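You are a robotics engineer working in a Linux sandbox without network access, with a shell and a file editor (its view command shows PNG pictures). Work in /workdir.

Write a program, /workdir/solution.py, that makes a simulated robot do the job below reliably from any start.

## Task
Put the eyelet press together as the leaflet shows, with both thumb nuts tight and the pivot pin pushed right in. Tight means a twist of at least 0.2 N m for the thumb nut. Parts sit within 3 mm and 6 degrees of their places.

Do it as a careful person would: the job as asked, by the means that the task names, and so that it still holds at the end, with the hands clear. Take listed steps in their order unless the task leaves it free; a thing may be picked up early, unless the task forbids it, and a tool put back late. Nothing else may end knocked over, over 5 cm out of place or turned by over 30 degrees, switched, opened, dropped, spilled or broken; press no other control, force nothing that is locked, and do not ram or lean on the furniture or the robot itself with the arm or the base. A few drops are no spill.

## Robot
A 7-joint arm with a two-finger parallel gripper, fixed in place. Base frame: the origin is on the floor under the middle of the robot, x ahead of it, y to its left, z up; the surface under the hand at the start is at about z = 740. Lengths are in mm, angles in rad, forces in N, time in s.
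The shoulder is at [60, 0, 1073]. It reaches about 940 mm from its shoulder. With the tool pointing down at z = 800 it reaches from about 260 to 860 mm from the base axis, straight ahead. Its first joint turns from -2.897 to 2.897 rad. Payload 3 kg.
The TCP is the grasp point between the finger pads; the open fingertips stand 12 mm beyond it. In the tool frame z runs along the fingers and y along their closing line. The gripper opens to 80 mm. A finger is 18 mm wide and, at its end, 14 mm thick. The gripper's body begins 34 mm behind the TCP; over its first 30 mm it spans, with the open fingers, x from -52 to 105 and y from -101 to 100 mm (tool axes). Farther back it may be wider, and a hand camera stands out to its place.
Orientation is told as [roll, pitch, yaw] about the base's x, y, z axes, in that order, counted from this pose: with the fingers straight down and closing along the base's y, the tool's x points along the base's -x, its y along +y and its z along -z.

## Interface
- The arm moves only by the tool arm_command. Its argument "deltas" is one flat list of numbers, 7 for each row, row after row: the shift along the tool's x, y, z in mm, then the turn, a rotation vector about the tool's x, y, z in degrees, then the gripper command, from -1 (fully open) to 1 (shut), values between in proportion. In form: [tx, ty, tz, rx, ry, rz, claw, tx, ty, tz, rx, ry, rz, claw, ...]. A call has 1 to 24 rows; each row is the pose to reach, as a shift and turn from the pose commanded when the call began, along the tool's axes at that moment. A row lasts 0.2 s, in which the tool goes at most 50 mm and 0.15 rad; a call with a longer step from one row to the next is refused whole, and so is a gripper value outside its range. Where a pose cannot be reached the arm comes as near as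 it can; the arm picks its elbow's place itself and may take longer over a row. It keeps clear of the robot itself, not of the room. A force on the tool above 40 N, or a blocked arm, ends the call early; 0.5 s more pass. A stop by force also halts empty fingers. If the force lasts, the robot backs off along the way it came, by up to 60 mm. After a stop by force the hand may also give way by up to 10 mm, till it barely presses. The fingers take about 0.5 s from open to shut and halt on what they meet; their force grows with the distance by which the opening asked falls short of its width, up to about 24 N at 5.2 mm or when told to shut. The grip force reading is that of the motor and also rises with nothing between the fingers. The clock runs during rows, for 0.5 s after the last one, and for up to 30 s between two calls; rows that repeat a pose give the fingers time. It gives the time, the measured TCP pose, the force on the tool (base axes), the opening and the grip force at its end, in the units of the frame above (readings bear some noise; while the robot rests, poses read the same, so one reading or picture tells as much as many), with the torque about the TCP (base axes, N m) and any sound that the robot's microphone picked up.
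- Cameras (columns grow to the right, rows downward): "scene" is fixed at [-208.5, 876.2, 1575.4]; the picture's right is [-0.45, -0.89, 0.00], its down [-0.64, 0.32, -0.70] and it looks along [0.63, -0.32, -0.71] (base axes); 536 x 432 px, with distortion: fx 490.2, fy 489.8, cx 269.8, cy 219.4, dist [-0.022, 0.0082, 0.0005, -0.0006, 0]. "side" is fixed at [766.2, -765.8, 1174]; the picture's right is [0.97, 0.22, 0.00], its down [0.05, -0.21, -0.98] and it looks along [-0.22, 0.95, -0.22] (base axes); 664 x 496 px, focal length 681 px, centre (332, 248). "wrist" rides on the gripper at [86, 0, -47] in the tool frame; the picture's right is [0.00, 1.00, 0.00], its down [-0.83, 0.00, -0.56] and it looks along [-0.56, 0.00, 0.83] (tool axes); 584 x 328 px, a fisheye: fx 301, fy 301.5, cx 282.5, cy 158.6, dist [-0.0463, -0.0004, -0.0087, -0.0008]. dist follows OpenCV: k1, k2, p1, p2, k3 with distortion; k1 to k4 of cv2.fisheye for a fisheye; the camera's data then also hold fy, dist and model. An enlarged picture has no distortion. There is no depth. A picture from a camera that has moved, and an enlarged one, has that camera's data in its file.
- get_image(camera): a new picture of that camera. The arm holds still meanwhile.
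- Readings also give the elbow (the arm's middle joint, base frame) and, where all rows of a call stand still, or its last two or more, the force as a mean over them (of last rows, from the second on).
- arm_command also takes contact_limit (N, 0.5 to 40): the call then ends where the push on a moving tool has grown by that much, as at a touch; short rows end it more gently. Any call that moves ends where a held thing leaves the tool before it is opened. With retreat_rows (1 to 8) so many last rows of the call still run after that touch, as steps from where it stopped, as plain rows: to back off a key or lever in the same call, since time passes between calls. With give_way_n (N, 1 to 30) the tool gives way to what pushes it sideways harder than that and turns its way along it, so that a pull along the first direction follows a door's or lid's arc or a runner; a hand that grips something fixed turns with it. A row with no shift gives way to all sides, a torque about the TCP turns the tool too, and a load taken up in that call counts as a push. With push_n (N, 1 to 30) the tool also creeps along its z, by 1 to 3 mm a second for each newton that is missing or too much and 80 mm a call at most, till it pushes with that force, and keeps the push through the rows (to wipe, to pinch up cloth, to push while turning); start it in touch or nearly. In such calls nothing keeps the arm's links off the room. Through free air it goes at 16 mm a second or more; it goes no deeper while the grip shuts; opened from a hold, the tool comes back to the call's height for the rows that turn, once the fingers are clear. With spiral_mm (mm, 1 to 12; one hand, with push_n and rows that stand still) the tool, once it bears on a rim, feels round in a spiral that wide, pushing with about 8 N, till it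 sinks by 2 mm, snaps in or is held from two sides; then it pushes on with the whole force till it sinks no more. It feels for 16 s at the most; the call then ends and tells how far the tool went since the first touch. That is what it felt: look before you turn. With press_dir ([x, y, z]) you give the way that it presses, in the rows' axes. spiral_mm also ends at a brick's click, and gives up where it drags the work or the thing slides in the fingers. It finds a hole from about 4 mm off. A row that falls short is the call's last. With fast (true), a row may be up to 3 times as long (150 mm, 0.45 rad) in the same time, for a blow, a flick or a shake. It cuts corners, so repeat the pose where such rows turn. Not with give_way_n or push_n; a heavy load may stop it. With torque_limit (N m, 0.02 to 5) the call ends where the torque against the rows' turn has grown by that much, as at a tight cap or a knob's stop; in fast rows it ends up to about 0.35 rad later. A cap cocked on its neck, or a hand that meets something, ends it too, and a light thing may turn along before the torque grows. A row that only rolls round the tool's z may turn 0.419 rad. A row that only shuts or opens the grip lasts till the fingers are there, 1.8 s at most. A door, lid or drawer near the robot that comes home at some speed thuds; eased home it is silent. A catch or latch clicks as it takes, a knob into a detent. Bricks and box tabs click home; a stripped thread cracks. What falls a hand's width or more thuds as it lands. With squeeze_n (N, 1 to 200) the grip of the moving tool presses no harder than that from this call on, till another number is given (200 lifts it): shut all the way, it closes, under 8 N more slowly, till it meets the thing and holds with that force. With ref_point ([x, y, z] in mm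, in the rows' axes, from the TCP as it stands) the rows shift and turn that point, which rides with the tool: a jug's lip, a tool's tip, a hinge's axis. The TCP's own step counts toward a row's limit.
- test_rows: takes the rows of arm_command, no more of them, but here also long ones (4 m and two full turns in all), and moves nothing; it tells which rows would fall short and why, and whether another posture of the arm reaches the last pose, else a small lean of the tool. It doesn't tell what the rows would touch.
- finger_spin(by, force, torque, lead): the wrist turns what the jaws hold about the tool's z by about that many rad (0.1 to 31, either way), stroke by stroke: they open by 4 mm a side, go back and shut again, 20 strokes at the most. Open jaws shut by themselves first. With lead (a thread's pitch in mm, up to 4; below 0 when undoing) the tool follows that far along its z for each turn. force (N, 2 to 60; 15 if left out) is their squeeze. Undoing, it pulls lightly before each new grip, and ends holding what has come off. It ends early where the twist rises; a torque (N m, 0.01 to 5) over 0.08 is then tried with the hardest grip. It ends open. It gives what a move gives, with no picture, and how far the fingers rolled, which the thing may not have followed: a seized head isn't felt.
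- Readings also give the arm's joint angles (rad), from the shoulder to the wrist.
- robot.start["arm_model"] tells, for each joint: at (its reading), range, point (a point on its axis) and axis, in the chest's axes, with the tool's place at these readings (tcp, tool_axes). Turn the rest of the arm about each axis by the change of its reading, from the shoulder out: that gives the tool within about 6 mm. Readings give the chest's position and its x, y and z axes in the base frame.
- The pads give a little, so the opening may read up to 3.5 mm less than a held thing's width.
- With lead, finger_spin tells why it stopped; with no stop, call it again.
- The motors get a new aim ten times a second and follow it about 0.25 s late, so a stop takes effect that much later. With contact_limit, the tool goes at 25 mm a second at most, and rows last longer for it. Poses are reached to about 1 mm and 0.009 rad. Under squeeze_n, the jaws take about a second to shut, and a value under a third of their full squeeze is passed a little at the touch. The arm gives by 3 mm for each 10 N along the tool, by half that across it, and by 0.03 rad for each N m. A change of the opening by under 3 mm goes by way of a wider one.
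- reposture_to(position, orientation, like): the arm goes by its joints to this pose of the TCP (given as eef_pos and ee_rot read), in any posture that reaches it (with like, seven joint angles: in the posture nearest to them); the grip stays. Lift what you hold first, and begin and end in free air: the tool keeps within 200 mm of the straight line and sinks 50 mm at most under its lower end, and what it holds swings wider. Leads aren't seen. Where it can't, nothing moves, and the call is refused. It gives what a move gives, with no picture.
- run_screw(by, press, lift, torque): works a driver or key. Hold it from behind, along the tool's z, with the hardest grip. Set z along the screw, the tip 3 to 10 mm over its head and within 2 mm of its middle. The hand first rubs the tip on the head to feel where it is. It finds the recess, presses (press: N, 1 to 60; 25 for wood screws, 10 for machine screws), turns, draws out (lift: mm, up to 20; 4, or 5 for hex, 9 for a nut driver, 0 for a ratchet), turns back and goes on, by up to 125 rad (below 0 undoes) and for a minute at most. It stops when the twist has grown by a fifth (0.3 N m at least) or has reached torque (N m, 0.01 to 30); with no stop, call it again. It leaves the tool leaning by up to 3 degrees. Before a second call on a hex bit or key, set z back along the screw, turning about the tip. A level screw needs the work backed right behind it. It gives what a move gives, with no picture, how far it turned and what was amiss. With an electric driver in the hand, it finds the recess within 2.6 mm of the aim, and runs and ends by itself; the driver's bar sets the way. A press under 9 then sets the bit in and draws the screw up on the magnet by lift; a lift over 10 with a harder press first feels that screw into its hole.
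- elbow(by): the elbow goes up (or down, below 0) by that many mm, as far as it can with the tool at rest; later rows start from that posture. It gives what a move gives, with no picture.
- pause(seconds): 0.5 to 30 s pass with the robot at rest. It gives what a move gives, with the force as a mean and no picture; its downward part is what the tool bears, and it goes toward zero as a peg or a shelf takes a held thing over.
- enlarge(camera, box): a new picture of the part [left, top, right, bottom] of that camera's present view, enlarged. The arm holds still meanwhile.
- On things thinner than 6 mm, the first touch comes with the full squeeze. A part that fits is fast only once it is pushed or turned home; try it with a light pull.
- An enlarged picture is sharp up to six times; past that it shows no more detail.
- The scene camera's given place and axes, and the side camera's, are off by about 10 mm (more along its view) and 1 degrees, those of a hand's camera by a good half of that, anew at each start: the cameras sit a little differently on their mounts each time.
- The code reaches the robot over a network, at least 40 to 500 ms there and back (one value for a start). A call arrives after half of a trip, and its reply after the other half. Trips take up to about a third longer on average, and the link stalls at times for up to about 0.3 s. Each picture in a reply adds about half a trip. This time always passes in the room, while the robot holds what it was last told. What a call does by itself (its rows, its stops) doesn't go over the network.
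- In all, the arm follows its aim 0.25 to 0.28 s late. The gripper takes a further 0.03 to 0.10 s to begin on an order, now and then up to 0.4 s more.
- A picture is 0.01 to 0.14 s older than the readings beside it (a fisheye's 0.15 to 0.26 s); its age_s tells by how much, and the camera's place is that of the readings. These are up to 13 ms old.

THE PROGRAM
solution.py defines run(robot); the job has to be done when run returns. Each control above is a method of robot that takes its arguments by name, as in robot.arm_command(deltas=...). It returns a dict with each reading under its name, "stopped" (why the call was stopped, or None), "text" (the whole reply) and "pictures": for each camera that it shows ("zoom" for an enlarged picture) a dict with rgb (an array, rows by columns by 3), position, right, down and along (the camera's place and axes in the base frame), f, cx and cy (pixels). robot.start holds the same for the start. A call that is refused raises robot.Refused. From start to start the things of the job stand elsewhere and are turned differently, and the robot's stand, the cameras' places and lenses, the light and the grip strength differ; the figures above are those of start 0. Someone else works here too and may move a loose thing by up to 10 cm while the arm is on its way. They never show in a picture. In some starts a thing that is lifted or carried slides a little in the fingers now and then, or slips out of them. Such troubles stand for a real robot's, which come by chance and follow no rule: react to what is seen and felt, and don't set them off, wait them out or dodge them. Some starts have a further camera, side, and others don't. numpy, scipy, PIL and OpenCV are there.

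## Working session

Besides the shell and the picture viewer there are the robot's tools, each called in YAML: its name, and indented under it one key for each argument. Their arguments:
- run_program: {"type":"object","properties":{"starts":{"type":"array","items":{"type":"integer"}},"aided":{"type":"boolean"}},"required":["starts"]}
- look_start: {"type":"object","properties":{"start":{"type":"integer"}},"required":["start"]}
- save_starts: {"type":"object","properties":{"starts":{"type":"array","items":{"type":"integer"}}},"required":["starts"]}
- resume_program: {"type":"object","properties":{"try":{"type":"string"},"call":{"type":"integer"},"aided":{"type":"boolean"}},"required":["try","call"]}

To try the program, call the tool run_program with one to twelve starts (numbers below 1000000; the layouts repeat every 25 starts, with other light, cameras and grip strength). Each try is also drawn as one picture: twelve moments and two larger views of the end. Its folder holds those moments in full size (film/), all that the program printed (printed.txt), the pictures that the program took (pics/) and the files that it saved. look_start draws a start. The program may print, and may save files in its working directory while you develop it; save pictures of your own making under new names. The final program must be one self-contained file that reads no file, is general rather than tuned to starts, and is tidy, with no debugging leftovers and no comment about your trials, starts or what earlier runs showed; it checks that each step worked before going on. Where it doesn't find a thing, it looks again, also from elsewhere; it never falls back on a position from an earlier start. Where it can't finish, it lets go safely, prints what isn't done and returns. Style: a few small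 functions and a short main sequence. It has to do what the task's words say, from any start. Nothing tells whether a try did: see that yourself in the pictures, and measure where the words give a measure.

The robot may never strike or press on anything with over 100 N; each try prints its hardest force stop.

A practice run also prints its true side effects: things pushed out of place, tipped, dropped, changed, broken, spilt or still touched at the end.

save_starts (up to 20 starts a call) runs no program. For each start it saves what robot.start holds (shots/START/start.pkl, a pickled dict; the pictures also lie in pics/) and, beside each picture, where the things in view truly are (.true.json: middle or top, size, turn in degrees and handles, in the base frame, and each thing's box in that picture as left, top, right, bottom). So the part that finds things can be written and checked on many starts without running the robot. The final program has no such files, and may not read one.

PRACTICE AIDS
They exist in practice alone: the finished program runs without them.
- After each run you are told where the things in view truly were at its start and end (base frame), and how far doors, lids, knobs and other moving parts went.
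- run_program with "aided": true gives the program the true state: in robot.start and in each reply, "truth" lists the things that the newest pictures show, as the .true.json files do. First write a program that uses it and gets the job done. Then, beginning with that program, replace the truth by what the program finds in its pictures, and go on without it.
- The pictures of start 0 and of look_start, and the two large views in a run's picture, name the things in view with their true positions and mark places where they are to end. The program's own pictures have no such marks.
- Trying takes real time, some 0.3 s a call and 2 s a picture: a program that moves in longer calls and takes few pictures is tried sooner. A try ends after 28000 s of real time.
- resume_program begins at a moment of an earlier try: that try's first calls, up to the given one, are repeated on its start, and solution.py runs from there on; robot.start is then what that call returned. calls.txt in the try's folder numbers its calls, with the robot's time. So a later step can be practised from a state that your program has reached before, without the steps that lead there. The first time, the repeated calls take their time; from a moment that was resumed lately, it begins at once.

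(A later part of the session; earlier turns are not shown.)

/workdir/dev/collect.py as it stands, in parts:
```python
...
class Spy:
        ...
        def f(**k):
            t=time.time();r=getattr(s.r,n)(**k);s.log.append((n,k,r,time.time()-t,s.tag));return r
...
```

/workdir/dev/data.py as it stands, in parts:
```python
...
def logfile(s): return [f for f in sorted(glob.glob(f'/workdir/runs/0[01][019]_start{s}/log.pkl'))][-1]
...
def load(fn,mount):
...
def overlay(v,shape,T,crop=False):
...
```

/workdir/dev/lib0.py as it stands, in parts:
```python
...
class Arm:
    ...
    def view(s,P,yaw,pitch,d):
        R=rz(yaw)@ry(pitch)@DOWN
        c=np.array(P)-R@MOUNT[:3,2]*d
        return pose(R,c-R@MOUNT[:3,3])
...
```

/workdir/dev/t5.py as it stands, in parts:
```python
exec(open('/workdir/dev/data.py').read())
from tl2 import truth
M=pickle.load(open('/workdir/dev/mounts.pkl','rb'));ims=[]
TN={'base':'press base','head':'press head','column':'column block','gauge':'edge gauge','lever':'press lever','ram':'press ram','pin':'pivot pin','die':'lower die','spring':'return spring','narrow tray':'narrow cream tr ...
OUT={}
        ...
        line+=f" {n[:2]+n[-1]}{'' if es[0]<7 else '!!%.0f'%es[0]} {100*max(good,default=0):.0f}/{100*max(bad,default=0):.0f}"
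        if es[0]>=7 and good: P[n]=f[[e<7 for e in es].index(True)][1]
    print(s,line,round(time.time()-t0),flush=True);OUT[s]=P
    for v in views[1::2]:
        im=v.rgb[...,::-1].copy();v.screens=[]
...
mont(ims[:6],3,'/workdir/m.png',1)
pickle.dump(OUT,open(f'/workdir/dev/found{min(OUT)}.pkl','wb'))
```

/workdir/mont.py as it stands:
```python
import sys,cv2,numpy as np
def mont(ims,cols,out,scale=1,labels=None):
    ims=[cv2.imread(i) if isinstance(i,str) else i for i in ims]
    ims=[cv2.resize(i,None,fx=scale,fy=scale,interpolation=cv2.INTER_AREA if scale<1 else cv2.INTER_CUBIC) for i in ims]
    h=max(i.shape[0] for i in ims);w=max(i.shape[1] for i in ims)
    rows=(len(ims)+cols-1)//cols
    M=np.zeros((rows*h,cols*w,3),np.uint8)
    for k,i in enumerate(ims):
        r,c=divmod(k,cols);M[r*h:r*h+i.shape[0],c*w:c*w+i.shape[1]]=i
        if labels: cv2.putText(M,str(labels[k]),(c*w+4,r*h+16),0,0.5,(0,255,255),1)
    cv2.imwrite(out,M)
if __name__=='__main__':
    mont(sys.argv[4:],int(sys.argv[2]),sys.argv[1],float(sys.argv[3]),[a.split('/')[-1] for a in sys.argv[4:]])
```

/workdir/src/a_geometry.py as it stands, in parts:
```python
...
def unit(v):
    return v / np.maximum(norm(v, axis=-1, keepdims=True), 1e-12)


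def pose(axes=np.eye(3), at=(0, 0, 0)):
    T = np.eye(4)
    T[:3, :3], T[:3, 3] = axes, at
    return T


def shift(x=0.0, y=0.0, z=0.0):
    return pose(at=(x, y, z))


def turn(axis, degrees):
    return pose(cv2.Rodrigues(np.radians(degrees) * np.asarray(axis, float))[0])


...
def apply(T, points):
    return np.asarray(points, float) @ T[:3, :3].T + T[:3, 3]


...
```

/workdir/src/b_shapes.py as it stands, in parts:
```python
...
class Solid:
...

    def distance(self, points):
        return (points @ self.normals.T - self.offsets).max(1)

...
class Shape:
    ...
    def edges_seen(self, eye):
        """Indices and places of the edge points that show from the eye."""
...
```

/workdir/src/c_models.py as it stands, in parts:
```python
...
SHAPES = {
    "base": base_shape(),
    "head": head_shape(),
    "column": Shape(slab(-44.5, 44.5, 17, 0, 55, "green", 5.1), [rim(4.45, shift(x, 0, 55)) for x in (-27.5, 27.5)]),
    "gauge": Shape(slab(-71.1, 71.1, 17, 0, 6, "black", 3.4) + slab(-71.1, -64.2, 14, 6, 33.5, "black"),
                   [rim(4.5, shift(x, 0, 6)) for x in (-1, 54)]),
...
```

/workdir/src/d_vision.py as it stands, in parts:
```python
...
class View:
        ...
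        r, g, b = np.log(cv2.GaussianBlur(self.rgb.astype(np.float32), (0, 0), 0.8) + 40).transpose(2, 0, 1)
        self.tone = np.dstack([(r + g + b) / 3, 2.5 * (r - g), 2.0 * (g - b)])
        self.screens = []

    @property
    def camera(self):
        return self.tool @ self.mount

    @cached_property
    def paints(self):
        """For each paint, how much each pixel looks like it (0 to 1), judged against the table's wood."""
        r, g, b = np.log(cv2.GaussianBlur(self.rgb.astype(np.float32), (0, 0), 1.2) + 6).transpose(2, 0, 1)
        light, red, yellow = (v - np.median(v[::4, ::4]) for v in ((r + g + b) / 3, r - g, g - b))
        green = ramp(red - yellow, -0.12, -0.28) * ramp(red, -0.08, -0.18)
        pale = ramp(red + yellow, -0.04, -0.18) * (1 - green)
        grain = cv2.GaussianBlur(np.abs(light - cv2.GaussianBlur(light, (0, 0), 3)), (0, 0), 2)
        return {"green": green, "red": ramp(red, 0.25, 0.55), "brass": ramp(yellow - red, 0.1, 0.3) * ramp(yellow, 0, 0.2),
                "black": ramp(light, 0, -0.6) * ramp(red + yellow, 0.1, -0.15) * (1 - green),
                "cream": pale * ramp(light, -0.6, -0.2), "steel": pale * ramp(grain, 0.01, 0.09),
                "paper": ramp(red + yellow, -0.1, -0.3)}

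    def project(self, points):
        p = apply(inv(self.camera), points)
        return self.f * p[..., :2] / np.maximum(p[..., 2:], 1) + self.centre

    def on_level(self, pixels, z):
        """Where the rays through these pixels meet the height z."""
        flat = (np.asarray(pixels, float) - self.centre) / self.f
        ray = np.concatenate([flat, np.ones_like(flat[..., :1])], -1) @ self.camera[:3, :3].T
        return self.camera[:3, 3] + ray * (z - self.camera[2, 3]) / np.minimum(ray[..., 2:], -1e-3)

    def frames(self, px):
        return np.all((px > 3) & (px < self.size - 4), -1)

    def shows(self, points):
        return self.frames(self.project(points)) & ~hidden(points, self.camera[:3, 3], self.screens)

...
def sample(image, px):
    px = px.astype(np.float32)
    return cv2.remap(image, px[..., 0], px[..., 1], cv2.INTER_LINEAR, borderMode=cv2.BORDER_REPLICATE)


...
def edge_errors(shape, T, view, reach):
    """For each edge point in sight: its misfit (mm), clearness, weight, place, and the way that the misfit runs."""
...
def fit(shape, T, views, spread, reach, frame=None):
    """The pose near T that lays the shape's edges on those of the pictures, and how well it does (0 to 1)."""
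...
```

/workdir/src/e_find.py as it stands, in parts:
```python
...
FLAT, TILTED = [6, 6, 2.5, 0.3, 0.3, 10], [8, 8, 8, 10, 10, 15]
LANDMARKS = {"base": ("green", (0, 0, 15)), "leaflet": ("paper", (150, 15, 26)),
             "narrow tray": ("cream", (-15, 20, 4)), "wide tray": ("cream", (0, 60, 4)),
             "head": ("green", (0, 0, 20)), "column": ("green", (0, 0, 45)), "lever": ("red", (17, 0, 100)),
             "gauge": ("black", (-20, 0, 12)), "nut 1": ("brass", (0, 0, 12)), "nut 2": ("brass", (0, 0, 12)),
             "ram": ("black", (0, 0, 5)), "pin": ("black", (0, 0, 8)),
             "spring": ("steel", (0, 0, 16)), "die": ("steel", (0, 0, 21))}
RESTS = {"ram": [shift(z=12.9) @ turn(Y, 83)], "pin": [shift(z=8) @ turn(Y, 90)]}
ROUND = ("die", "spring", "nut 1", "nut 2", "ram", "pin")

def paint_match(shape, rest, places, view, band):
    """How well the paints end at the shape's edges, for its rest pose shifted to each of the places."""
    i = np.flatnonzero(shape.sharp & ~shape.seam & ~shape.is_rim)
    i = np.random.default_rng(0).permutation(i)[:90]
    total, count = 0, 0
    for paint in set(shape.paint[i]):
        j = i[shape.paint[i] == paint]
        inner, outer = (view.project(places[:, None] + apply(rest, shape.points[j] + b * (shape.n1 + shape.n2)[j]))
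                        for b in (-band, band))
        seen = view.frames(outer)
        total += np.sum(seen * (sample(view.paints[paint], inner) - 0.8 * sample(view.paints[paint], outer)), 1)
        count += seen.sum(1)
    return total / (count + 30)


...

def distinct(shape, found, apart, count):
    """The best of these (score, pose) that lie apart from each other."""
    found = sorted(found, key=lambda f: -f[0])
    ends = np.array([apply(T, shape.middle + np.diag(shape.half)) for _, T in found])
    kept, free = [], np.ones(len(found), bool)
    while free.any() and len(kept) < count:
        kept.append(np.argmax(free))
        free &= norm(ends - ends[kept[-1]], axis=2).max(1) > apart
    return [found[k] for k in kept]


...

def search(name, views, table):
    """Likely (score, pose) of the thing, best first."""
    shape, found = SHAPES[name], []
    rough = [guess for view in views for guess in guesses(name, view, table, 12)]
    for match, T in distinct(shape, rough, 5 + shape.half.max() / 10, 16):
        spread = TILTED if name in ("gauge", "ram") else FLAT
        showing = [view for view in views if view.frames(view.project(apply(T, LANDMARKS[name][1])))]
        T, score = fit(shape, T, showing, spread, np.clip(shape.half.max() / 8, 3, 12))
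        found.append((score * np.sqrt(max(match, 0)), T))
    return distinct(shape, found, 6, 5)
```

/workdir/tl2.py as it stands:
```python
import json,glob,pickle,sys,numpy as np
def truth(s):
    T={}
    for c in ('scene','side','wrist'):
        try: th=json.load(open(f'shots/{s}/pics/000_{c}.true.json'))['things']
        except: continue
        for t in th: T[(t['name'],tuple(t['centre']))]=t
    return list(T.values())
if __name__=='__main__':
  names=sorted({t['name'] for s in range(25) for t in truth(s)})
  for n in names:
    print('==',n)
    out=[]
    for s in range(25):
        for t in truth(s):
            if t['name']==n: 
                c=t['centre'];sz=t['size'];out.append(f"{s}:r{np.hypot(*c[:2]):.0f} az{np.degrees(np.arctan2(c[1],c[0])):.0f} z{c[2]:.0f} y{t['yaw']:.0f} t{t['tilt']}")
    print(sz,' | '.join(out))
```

View /workdir/m.png

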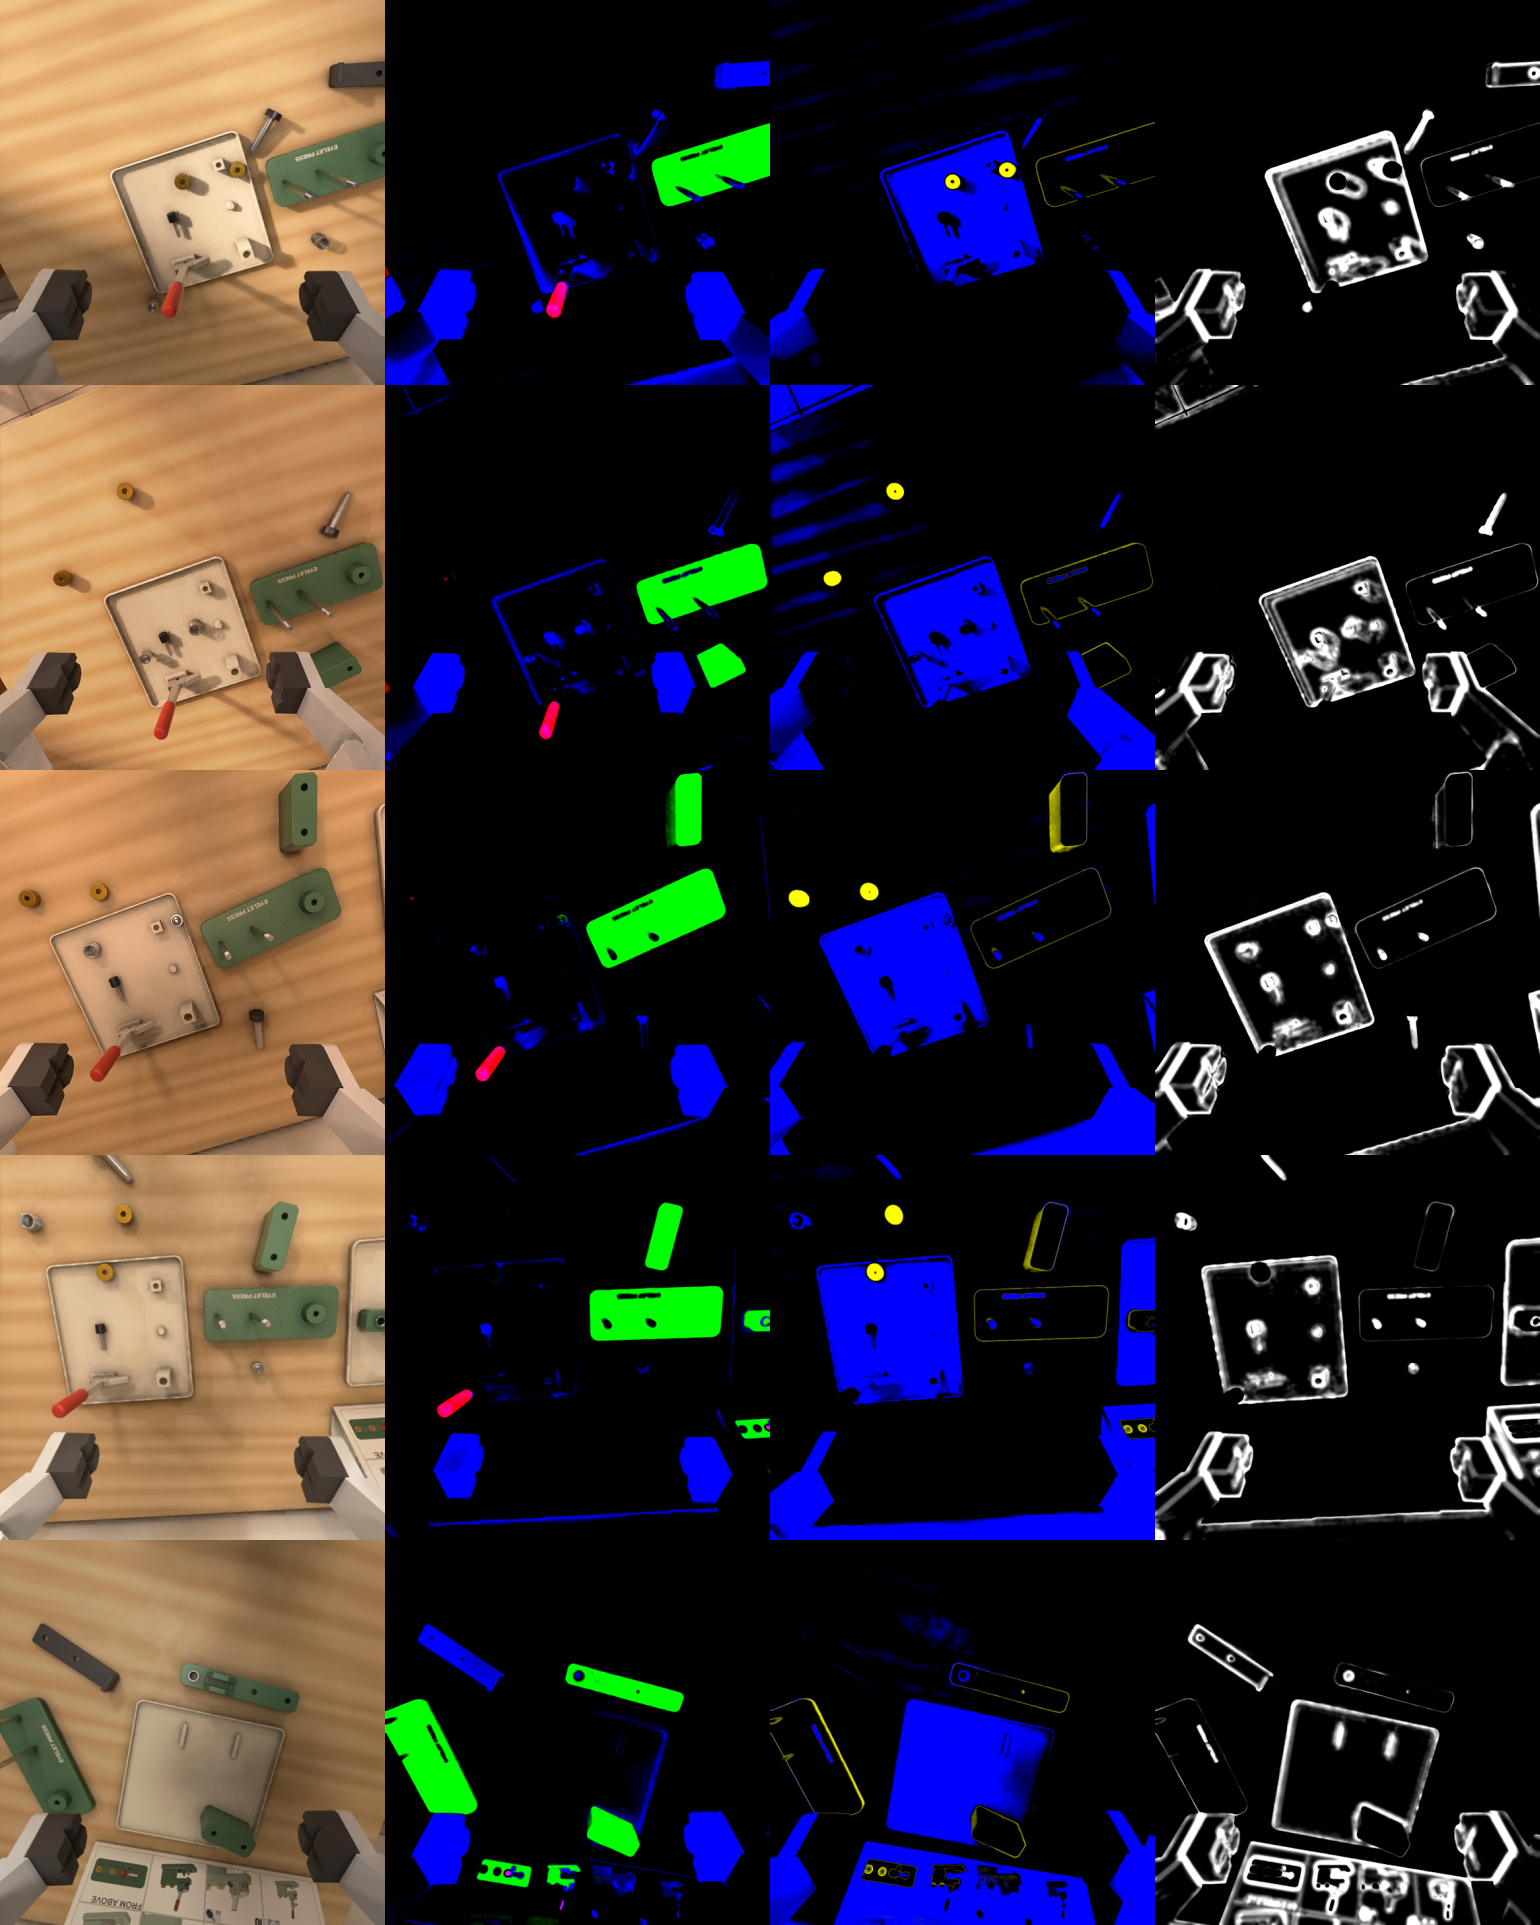

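```bash
cd /workdir && python - <<'EOF'
s=open('src/e_find.py').read()
a=s.index('def paint_match');b=s.index('def distinct')
s=s[:a]+'''def edge_map(view, blur):
    """The direction of the picture's edges as a doubled angle, spread over so many pixels."""
    gy, gx = np.gradient(view.tone, axis=(0, 1))
    power = np.sum(gx * gx + gy * gy, 2)
    doubled = np.dstack([np.sum(gx * gx - gy * gy, 2), np.sum(2 * gx * gy, 2)])
    return cv2.GaussianBlur(doubled / (cv2.blur(power, (5, 5)) + 8e-4)[..., None], (0, 0), blur)


def paint_share(shape, T, view, places=np.zeros((1, 3))):
    """How much of the shape shows in its own paints, with the pose shifted by each of the places."""
    return sum(sample(view.paints[paint], view.project(places[:, None] + apply(T, points))).sum(1)
               for paint, points in shape.inside) / sum(len(points) for _, points in shape.inside)


def guesses(name, view, table):
    """(Score, pose) where the outline and the paints of the thing, at rest on the table, suit the picture."""
    shape, (paint, mark), found = SHAPES[name], LANDMARKS[name], []
    step = int(np.clip(shape.half.max() / 11, 2, 9))
    pixels = step * np.argwhere(cv2.blur(view.paints[paint], (step ** 2,) * 2)[::step, ::step] > 0.3)[:, ::-1]
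    edges = edge_map(view, 0.6 * step)
    for rest in RESTS.get(name, [np.eye(4)]):
        places = view.on_level(pixels, table + 2 + apply(rest, mark)[2])
        places = places[view.shows(places) & (norm(places[:, :2], axis=1) < 1080)].astype(np.float32)
        i, outline = shape.edges_seen(apply(inv(rest), 400 * Z))
        i, outline = i[::len(i) // 70 + 1], outline[::len(i) // 70 + 1]
        for yaw in range(0, 360, 360 if name in ROUND and abs(rest[2, 2]) > 0.99 else 6) if len(places) else ():
            T = pose((turn(Z, yaw) @ rest)[:3, :3]) @ shift(*np.negative(mark))
            share = paint_share(shape, T, view, places)
            best = np.argsort(-share)[:max(len(share) // 4, 3000 // step ** 2)]
            along = shape.along[i] @ T[:3, :3].T @ view.camera[:3, :2]
            doubled = 2 * np.arctan2(along[:, 1], along[:, 0])
            px = view.project(places[best, None] + apply(T, outline))
            met = -np.sum(sample(edges, px) * np.c_[np.cos(doubled), np.sin(doubled)], 2) * view.frames(px)
            match = share[best] * met.sum(1) / (view.frames(px).sum(1) + len(i))
            found += [(match[k], shift(*places[best[k]]) @ T) for k in np.argsort(-match)[:1000 // step ** 2]]
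    return distinct(shape, found, 3 * step, 12)


'''+s[b:]
a=s.index('def search')
s=s[:a]+'''def refine(name, T, views, reach):
    """(Score, pose) of a thing on the table, fitted from near T."""
    shape = SHAPES[name]
    T, score = fit(shape, T, views, TILTED if name in ("gauge", "ram") else FLAT, reach)
    return score * max(paint_share(shape, T, view)[0] for view in views) ** 0.5, T


def search(name, views, table):
    """Likely (score, pose) of the thing, best first."""
    shape, size = SHAPES[name], SHAPES[name].half.max()
    rough = distinct(shape, [guess for view in views for guess in guesses(name, view, table)], 5 + size / 8, 14)
    return distinct(shape, [refine(name, T, [v for v in views if v.frames(v.project(apply(T, shape.points))).any()],
                                   np.clip(size / 7, 3, 12)) for _, T in rough], 6, 5)
'''
s=s.replace("best = np.argsort(-share)[:max(len(share) // 4, 3000 // step ** 2)]","best = np.flatnonzero(share >= 0.5 * share.max())")
open('src/e_find.py','w').write(s)
s=open('src/b_shapes.py').read()
s=s.replace('''    def distance(self, points):
        return np.min([np.full''','''    @cached_property
    def inside(self):
        """For each paint, a few points that lie within solids of that paint."""
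        core = np.array([s.corners.mean(0) for s in self.solids])
        i = np.random.default_rng(0).choice(len(self.points), 40, p=unit(self.weight * ~self.is_rim) ** 2)
        points = 0.75 * self.points[i] + 0.25 * core[self.owner[i]]
        return [(paint, points[self.paint[i] == paint]) for paint in set(self.paint[i])]

    def distance(self, points):
        return np.min([np.full''')
open('src/b_shapes.py','w').write(s)
s=open('src/d_vision.py').read()
s=s.replace('''        p = apply(inv(self.camera), points)
        return self.f * p[..., :2] / np.maximum(p[..., 2:], 1) + self.centre''','''        x, y, z = self.camera[:3, :3].T @ np.reshape(points, (-1, 3)).T + inv(self.camera)[:3, 3:]
        scale = self.f / np.maximum(z, 1)
        return np.c_[x * scale + self.centre[0], y * scale + self.centre[1]].reshape(*np.shape(points)[:-1], 2)''')
s=s.replace('''        return np.all((px > 3) & (px < self.size - 4), -1)''','''        u, v = px[..., 0], px[..., 1]
        return (u > 3) & (v > 3) & (u < self.size[0] - 4) & (v < self.size[1] - 4)''')
open('src/d_vision.py','w').write(s)
EOF
export OMP_NUM_THREADS=1 OPENBLAS_NUM_THREADS=1; (python dev/t5.py "range(13,25)" > /tmp/b.txt 2>&1 &) ; python dev/t5.py "range(13)"; sleep 5; cat /tmp/b.txt
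```

```text
0  bae 22/13 let 57/0 nay 36/29 wiy 37/33 hed 48/23 con 61/22 ler!!8 0/19 gae 47/39 nu1 43/12 nu2 42/12 ram 31/19 pin 42/18 spg 33/17 die!!283 0/16 24
1  bae 24/12 let 37/0 nay 30/26 wiy 35/35 hed 35/19 con 37/17 ler 33/18 gae 39/32 nu1 46/14 nu2 45/8 ram 37/31 pin 37/23 spg 27/16 die 21/13 27
2  bae 26/14 let 36/0 nay 34/26 wiy 32/31 hed 48/25 con 48/38 ler 23/20 gae 54/38 nu1 49/14 nu2 42/11 ram 38/24 pin!!608 19/21 spg 35/23 die 30/21 29
3  bae 39/17 let 63/0 nay 42/38 wiy 34/33 hed!!7 0/34 con 47/30 ler 27/15 gae 41/35 nu1 50/12 nu2 47/12 ram!!904 20/24 pin 33/19 spg!!95 17/22 die 44/14 26
4  bae 32/17 let 43/0 nay 32/28 wiy 44/42 hed 44/17 con 48/40 ler 20/12 gae 46/32 nu1 59/8 nu2 41/8 ram!!8 0/34 pin 32/27 spg 27/18 die 39/28 28
5  bae 24/16 let 31/0 nay 31/26 wiy 29/26 hed 35/19 con 46/19 ler!!567 18/19 gae!!14 0/43 nu1 48/11 nu2 30/8 ram!!551 27/35 pin 24/22 spg 29/16 die 13/11 28
6  bae 32/20 let 51/0 nay 36/32 wiy 34/32 hed 27/14 con 29/22 ler!!8 0/14 gae 43/35 nu1 48/9 nu2 41/15 ram 26/24 pin!!332 26/27 spg 39/18 die 26/14 28
7  bae 27/18 let 40/0 nay 32/29 wiy 39/35 hed 53/25 con 50/25 ler 20/16 gae!!14 42/43 nu1 55/10 nu2 39/8 ram!!859 0/33 pin!!91 16/32 spg 38/16 die!!98 23/27 34
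8  bae 33/14 let 54/0 nay 40/35 wiy 41/39 hed 49/24 con 57/50 ler 26/14 gae 47/41 nu1 50/14 nu2 45/14 ram 21/18 pin 34/16 spg 37/22 die 44/25 29
9  bae 32/9 let 61/0 nay 33/22 wiy 27/26 hed 43/15 con 56/27 ler!!13 0/14 gae 33/33 nu1 50/8 nu2 38/8 ram!!9 34/38 pin!!49 24/26 spg 37/17 die 23/16 23
10  bae 27/18 let 36/0 nay 35/32 wiy 33/29 hed 37/22 con 53/30 ler 30/15 gae 43/40 nu1 62/16 nu2 63/16 ram 35/22 pin 34/15 spg 23/22 die 34/19 23
11  bae 23/8 let 42/0 nay 36/31 wiy 33/30 hed 49/22 con 43/16 ler!!689 23/25 gae 48/35 nu1 54/0 nu2 62/10 ram 32/27 pin 30/22 spg 34/15 die 30/17 34
12  bae 31/12 let 56/0 nay 38/33 wiy 34/31 hed 42/24 con 45/27 ler 25/17 gae 42/33 nu1 45/11 nu2 45/11 ram 37/25 pin 23/21 spg 45/12 die!!427 19/30 34
13  bae 36/15 let 49/0 nay 35/32 wiy 31/29 hed 49/20 con 50/38 ler!!8 0/17 gae 52/43 nu1 47/12 nu2 47/12 ram 25/20 pin 33/29 spg 31/13 die!!91 14/20 22
14  bae 27/15 let 52/0 nay 30/23 wiy 37/34 hed 40/17 con 37/36 ler 21/10 gae 39/33 nu1 39/10 nu2 31/8 ram 37/16 pin!!351 18/25 spg 28/20 die 26/14 26
15  bae 25/10 let 46/0 nay 36/30 wiy 33/24 hed 41/30 con 41/28 ler 27/14 gae 43/36 nu1 42/13 nu2 36/13 ram 31/20 pin 25/23 spg 39/19 die 18/16 26
16  bae 27/18 let 22/0 nay 32/25 wiy 33/31 hed 43/18 con 52/30 ler 27/19 gae 46/32 nu1 56/19 nu2 47/19 ram 41/29 pin 37/20 spg 28/13 die!!249 14/26 25
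17  bae 21/15 let 43/0 nay 32/24 wiy 32/29 hed 47/24 con 52/21 ler!!15 0/28 gae!!13 0/27 nu1 47/10 nu2 46/10 ram 30/18 pin 29/18 spg 41/19 die 25/20 26
18  bae 32/10 let 57/0 nay 31/25 wiy 32/27 hed!!12 0/39 con!!8 0/34 ler!!13 0/14 gae!!10 0/41 nu1 42/11 nu2 41/11 ram 34/22 pin 37/14 spg 22/17 die 34/18 28
19  bae 26/15 let 57/0 nay 35/30 wiy 38/36 hed 44/18 con 49/33 ler!!521 0/25 gae 53/38 nu1 33/14 nu2 30/14 ram!!497 23/25 pin 30/18 spg 30/21 die 44/22 28
20  bae 28/20 let 36/0 nay 28/26 wiy!!90 30/32 hed 51/36 con!!240 45/48 ler!!12 0/20 gae 53/44 nu1 36/9 nu2 34/9 ram 28/25 pin!!633 23/23 spg 20/18 die!!75 22/26 34
21  bae 27/16 let 39/0 nay 31/26 wiy!!91 19/25 hed 45/31 con 38/14 ler!!10 0/17 gae 29/28 nu1 32/8 nu2 30/8 ram 34/23 pin!!521 20/25 spg 35/15 die!!208 15/28 32
22  bae 29/16 let 40/0 nay 39/33 wiy 33/31 hed 39/18 con 54/32 ler 26/12 gae 41/35 nu1 53/10 nu2 50/16 ram!!457 36/38 pin 22/16 spg 38/20 die!!120 15/29 25
23  bae 32/16 let 64/0 nay 39/32 wiy 40/34 hed 52/30 con 41/21 ler!!8 0/17 gae 39/33 nu1 44/9 nu2 43/9 ram 42/24 pin 24/21 spg 37/18 die 24/23 26
24  bae 33/21 let 45/0 nay 33/29 wiy 46/42 hed 48/21 con 41/34 ler 28/28 gae!!11 0/34 nu1 52/14 nu2 47/14 ram 28/23 pin 36/24 spg 26/22 die 36/20 36
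```

```bash
cd /workdir && python - <<'EOF'
s=open('dev/t5.py').read()
s=s.replace("        if es[0]>=7 and good:","""        if es[0]>=7:
            T=f[0][1];v=min(views,key=lambda v:abs(v.project(T[:3,3])[0]-292));ims.append(overlay(v,SHAPES[n],T,crop=240));labs.append(f'{s} {n} {es[0]:.0f} z{T[2,3]-table:.0f}')
        if es[0]>=7 and good:""").replace("ims=[]","ims=[];labs=[]")
a=s.index("    for v in views[1::2]:");b=s.index("pickle.dump(OUT")
s=s[:a]+"if ims: mont(ims,8,f'/workdir/{sys.argv[2]}.png',1,labs)\n"+s[b:]
open('dev/t5.py','w').write(s)
EOF
export OMP_NUM_THREADS=1 OPENBLAS_NUM_THREADS=1; (python dev/t5.py "[17,18,19,20,21,22]" m2 > /tmp/b.txt 2>&1 &) ; python dev/t5.py "[0,3,5,7,9,12,11]" m3 >/dev/null; sleep 8; python mont.py m.png 1 1 m3.png m2.png
```

```text
(no output)
```

View /workdir/m.png

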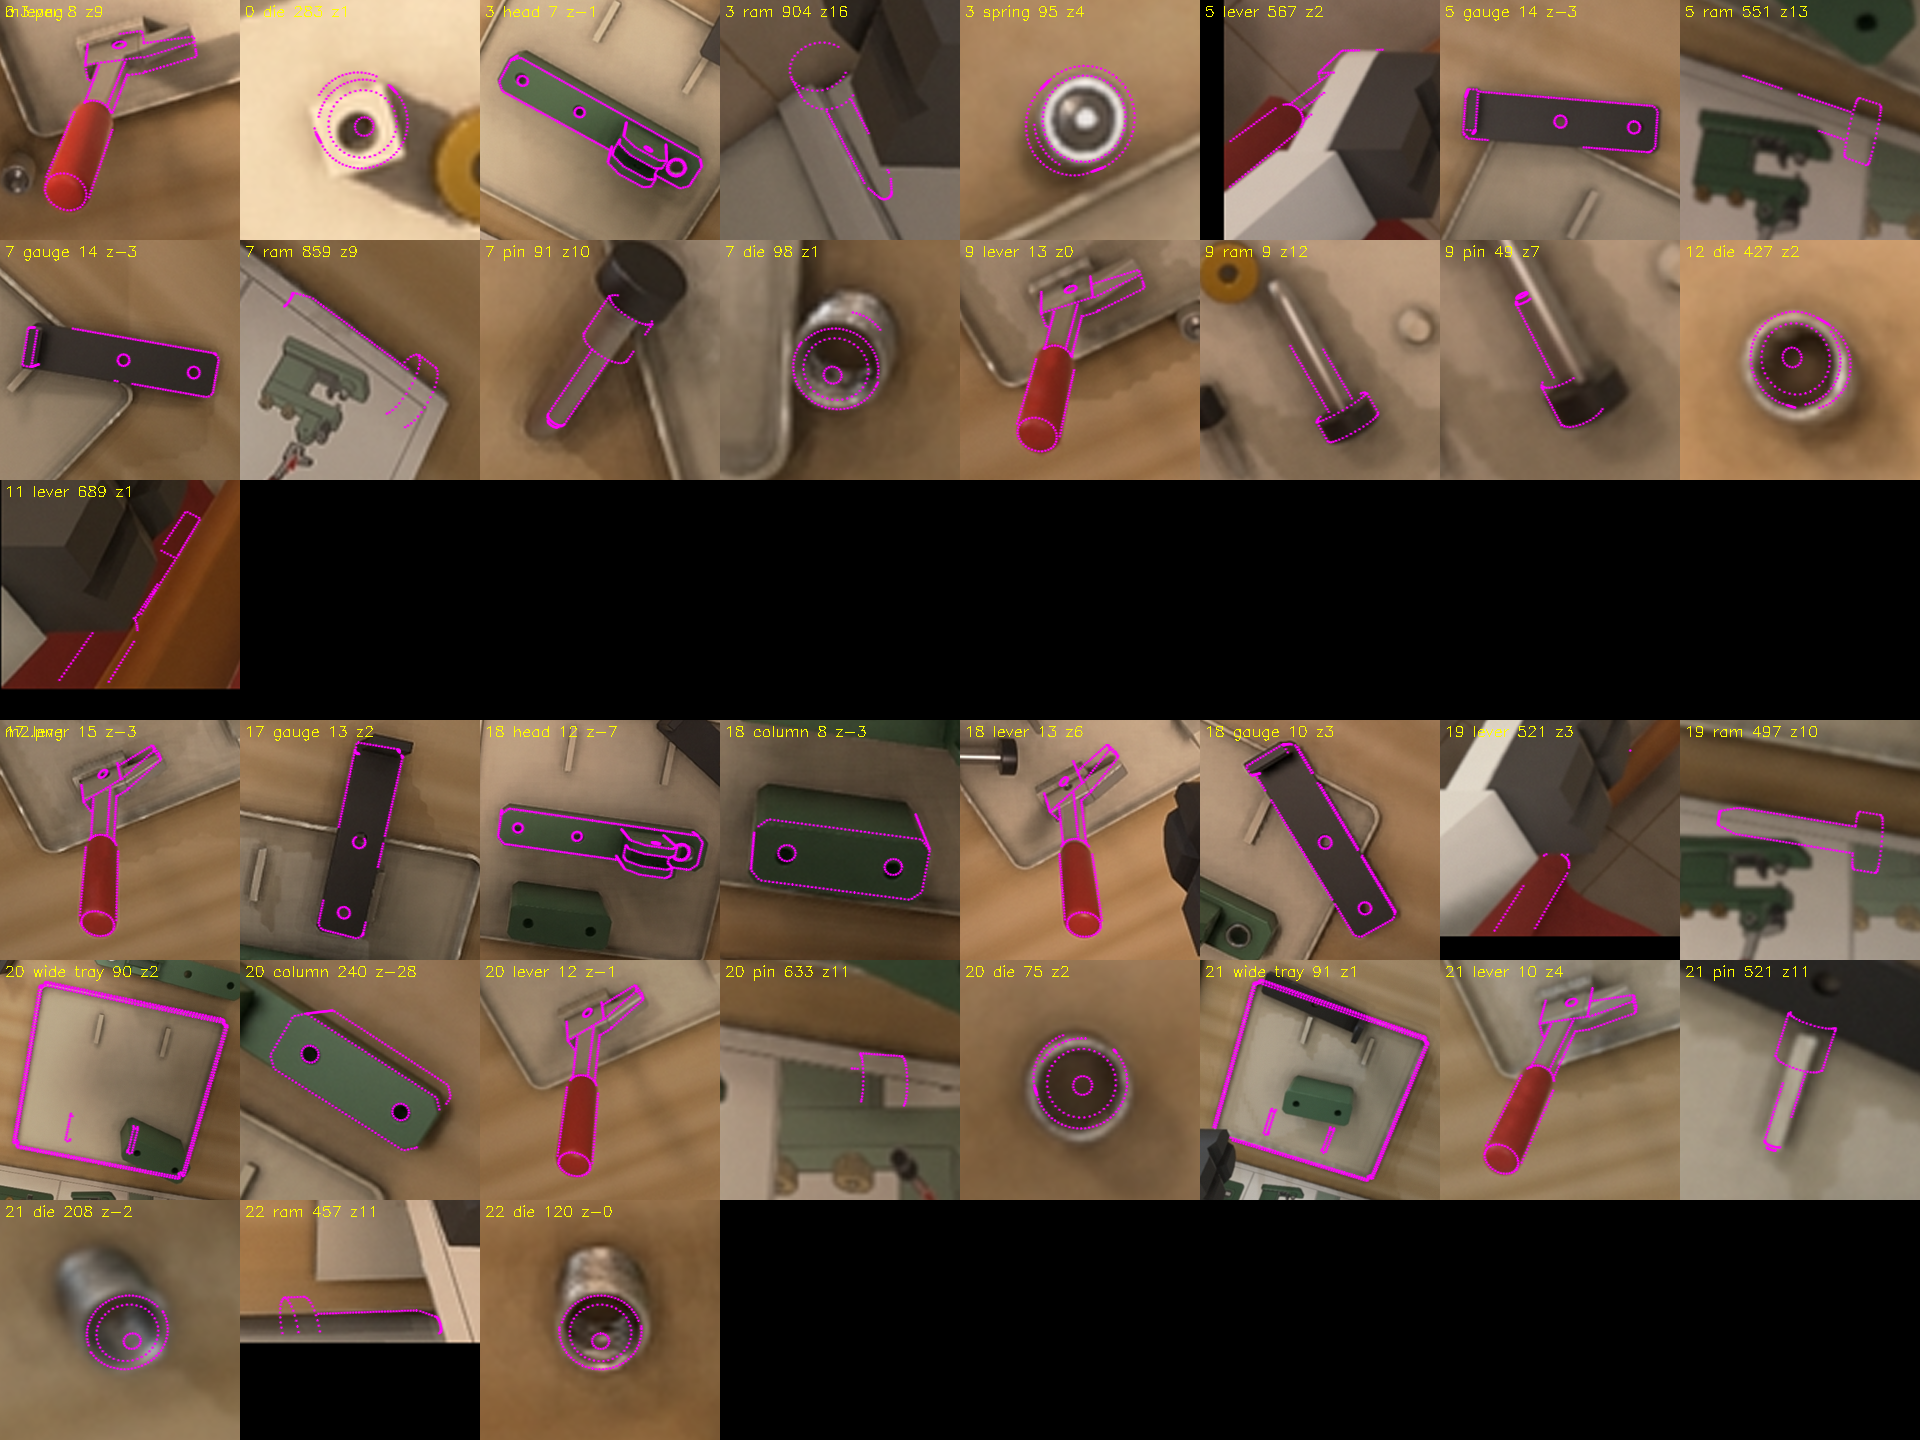

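```bash
cd /workdir && cat > dev/t6.py <<'EOF'
exec(open('/workdir/dev/data.py').read())
M=pickle.load(open('/workdir/dev/mounts.pkl','rb'))
def tone(v,mode):
    a=v.rgb.astype(np.float32)
    if mode=='log': r,g,b=np.log(cv2.GaussianBlur(a,(0,0),.8)+40).transpose(2,0,1)
    else:
        a=cv2.GaussianBlur((a/255)**mode,(0,0),.8);m=cv2.GaussianBlur(v.rgb.astype(np.float32).mean(2),(0,0),12)[...,None]/255
        r,g,b=(a/(mode*m**(mode-1))/(m+.16)).transpose(2,0,1)
    v.tone=np.dstack([(r+g+b)/3,2.5*(r-g),2*(g-b)])
for mode in ('log',1,1.5,2.2):
  R=[]
  for s in range(0,25,2):
    st,V,tr=load(logfile(s),M[s][0]);row=[]
    for vs in (V['survey'][1:4],V['base']):
        o=[]
        for v in vs:
            tone(v,mode);B,_=fit(SHAPES['base'],M[s][1],[v],[3,3,.01,.001,.001,2],2);S=SHAPES['base']
            e,c,w,p,way=edge_errors(S,B,v,1.5);l=apply(inv(B),p);wl=way@B[:3,:3];m=(abs(l[:,1])>41)&(c>.4)
            a,b=m&(l[:,1]>0),m&(l[:,1]<0)
            if a.sum()>20 and b.sum()>20:o.append(np.median((e*wl[:,1])[a])-np.median((e*wl[:,1])[b]))
        row.append(np.mean(o))
    R.append(row)
  R=np.array(R);print(mode,R.mean(0),R.std(0),R[:,0])
EOF
python dev/t6.py
```

```text
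log [-0.82 -0.16] [0.39 0.19] [-0.96 -1.08 -1.15 -1.9  -0.28 -0.78 -0.5  -0.73 -0.78 -0.7  -0.67 -0.81 -0.36]
1 [-0.37 -0.04] [0.27 0.18] [-0.35 -0.81 -0.51 -0.83  0.05 -0.22 -0.55 -0.29 -0.32 -0.38 -0.09 -0.56  0.02]
1.5 [-0.22 -0.07] [0.22 0.17] [-0.27 -0.59 -0.27 -0.48  0.08 -0.03 -0.38 -0.14 -0.15 -0.26  0.09 -0.49  0.1 ]
2.2 [-0.05 -0.15] [0.24 0.24] [-0.21 -0.39 -0.09 -0.05  0.31  0.14 -0.26  0.1  -0.05  0.05  0.23 -0.56  0.16]
```

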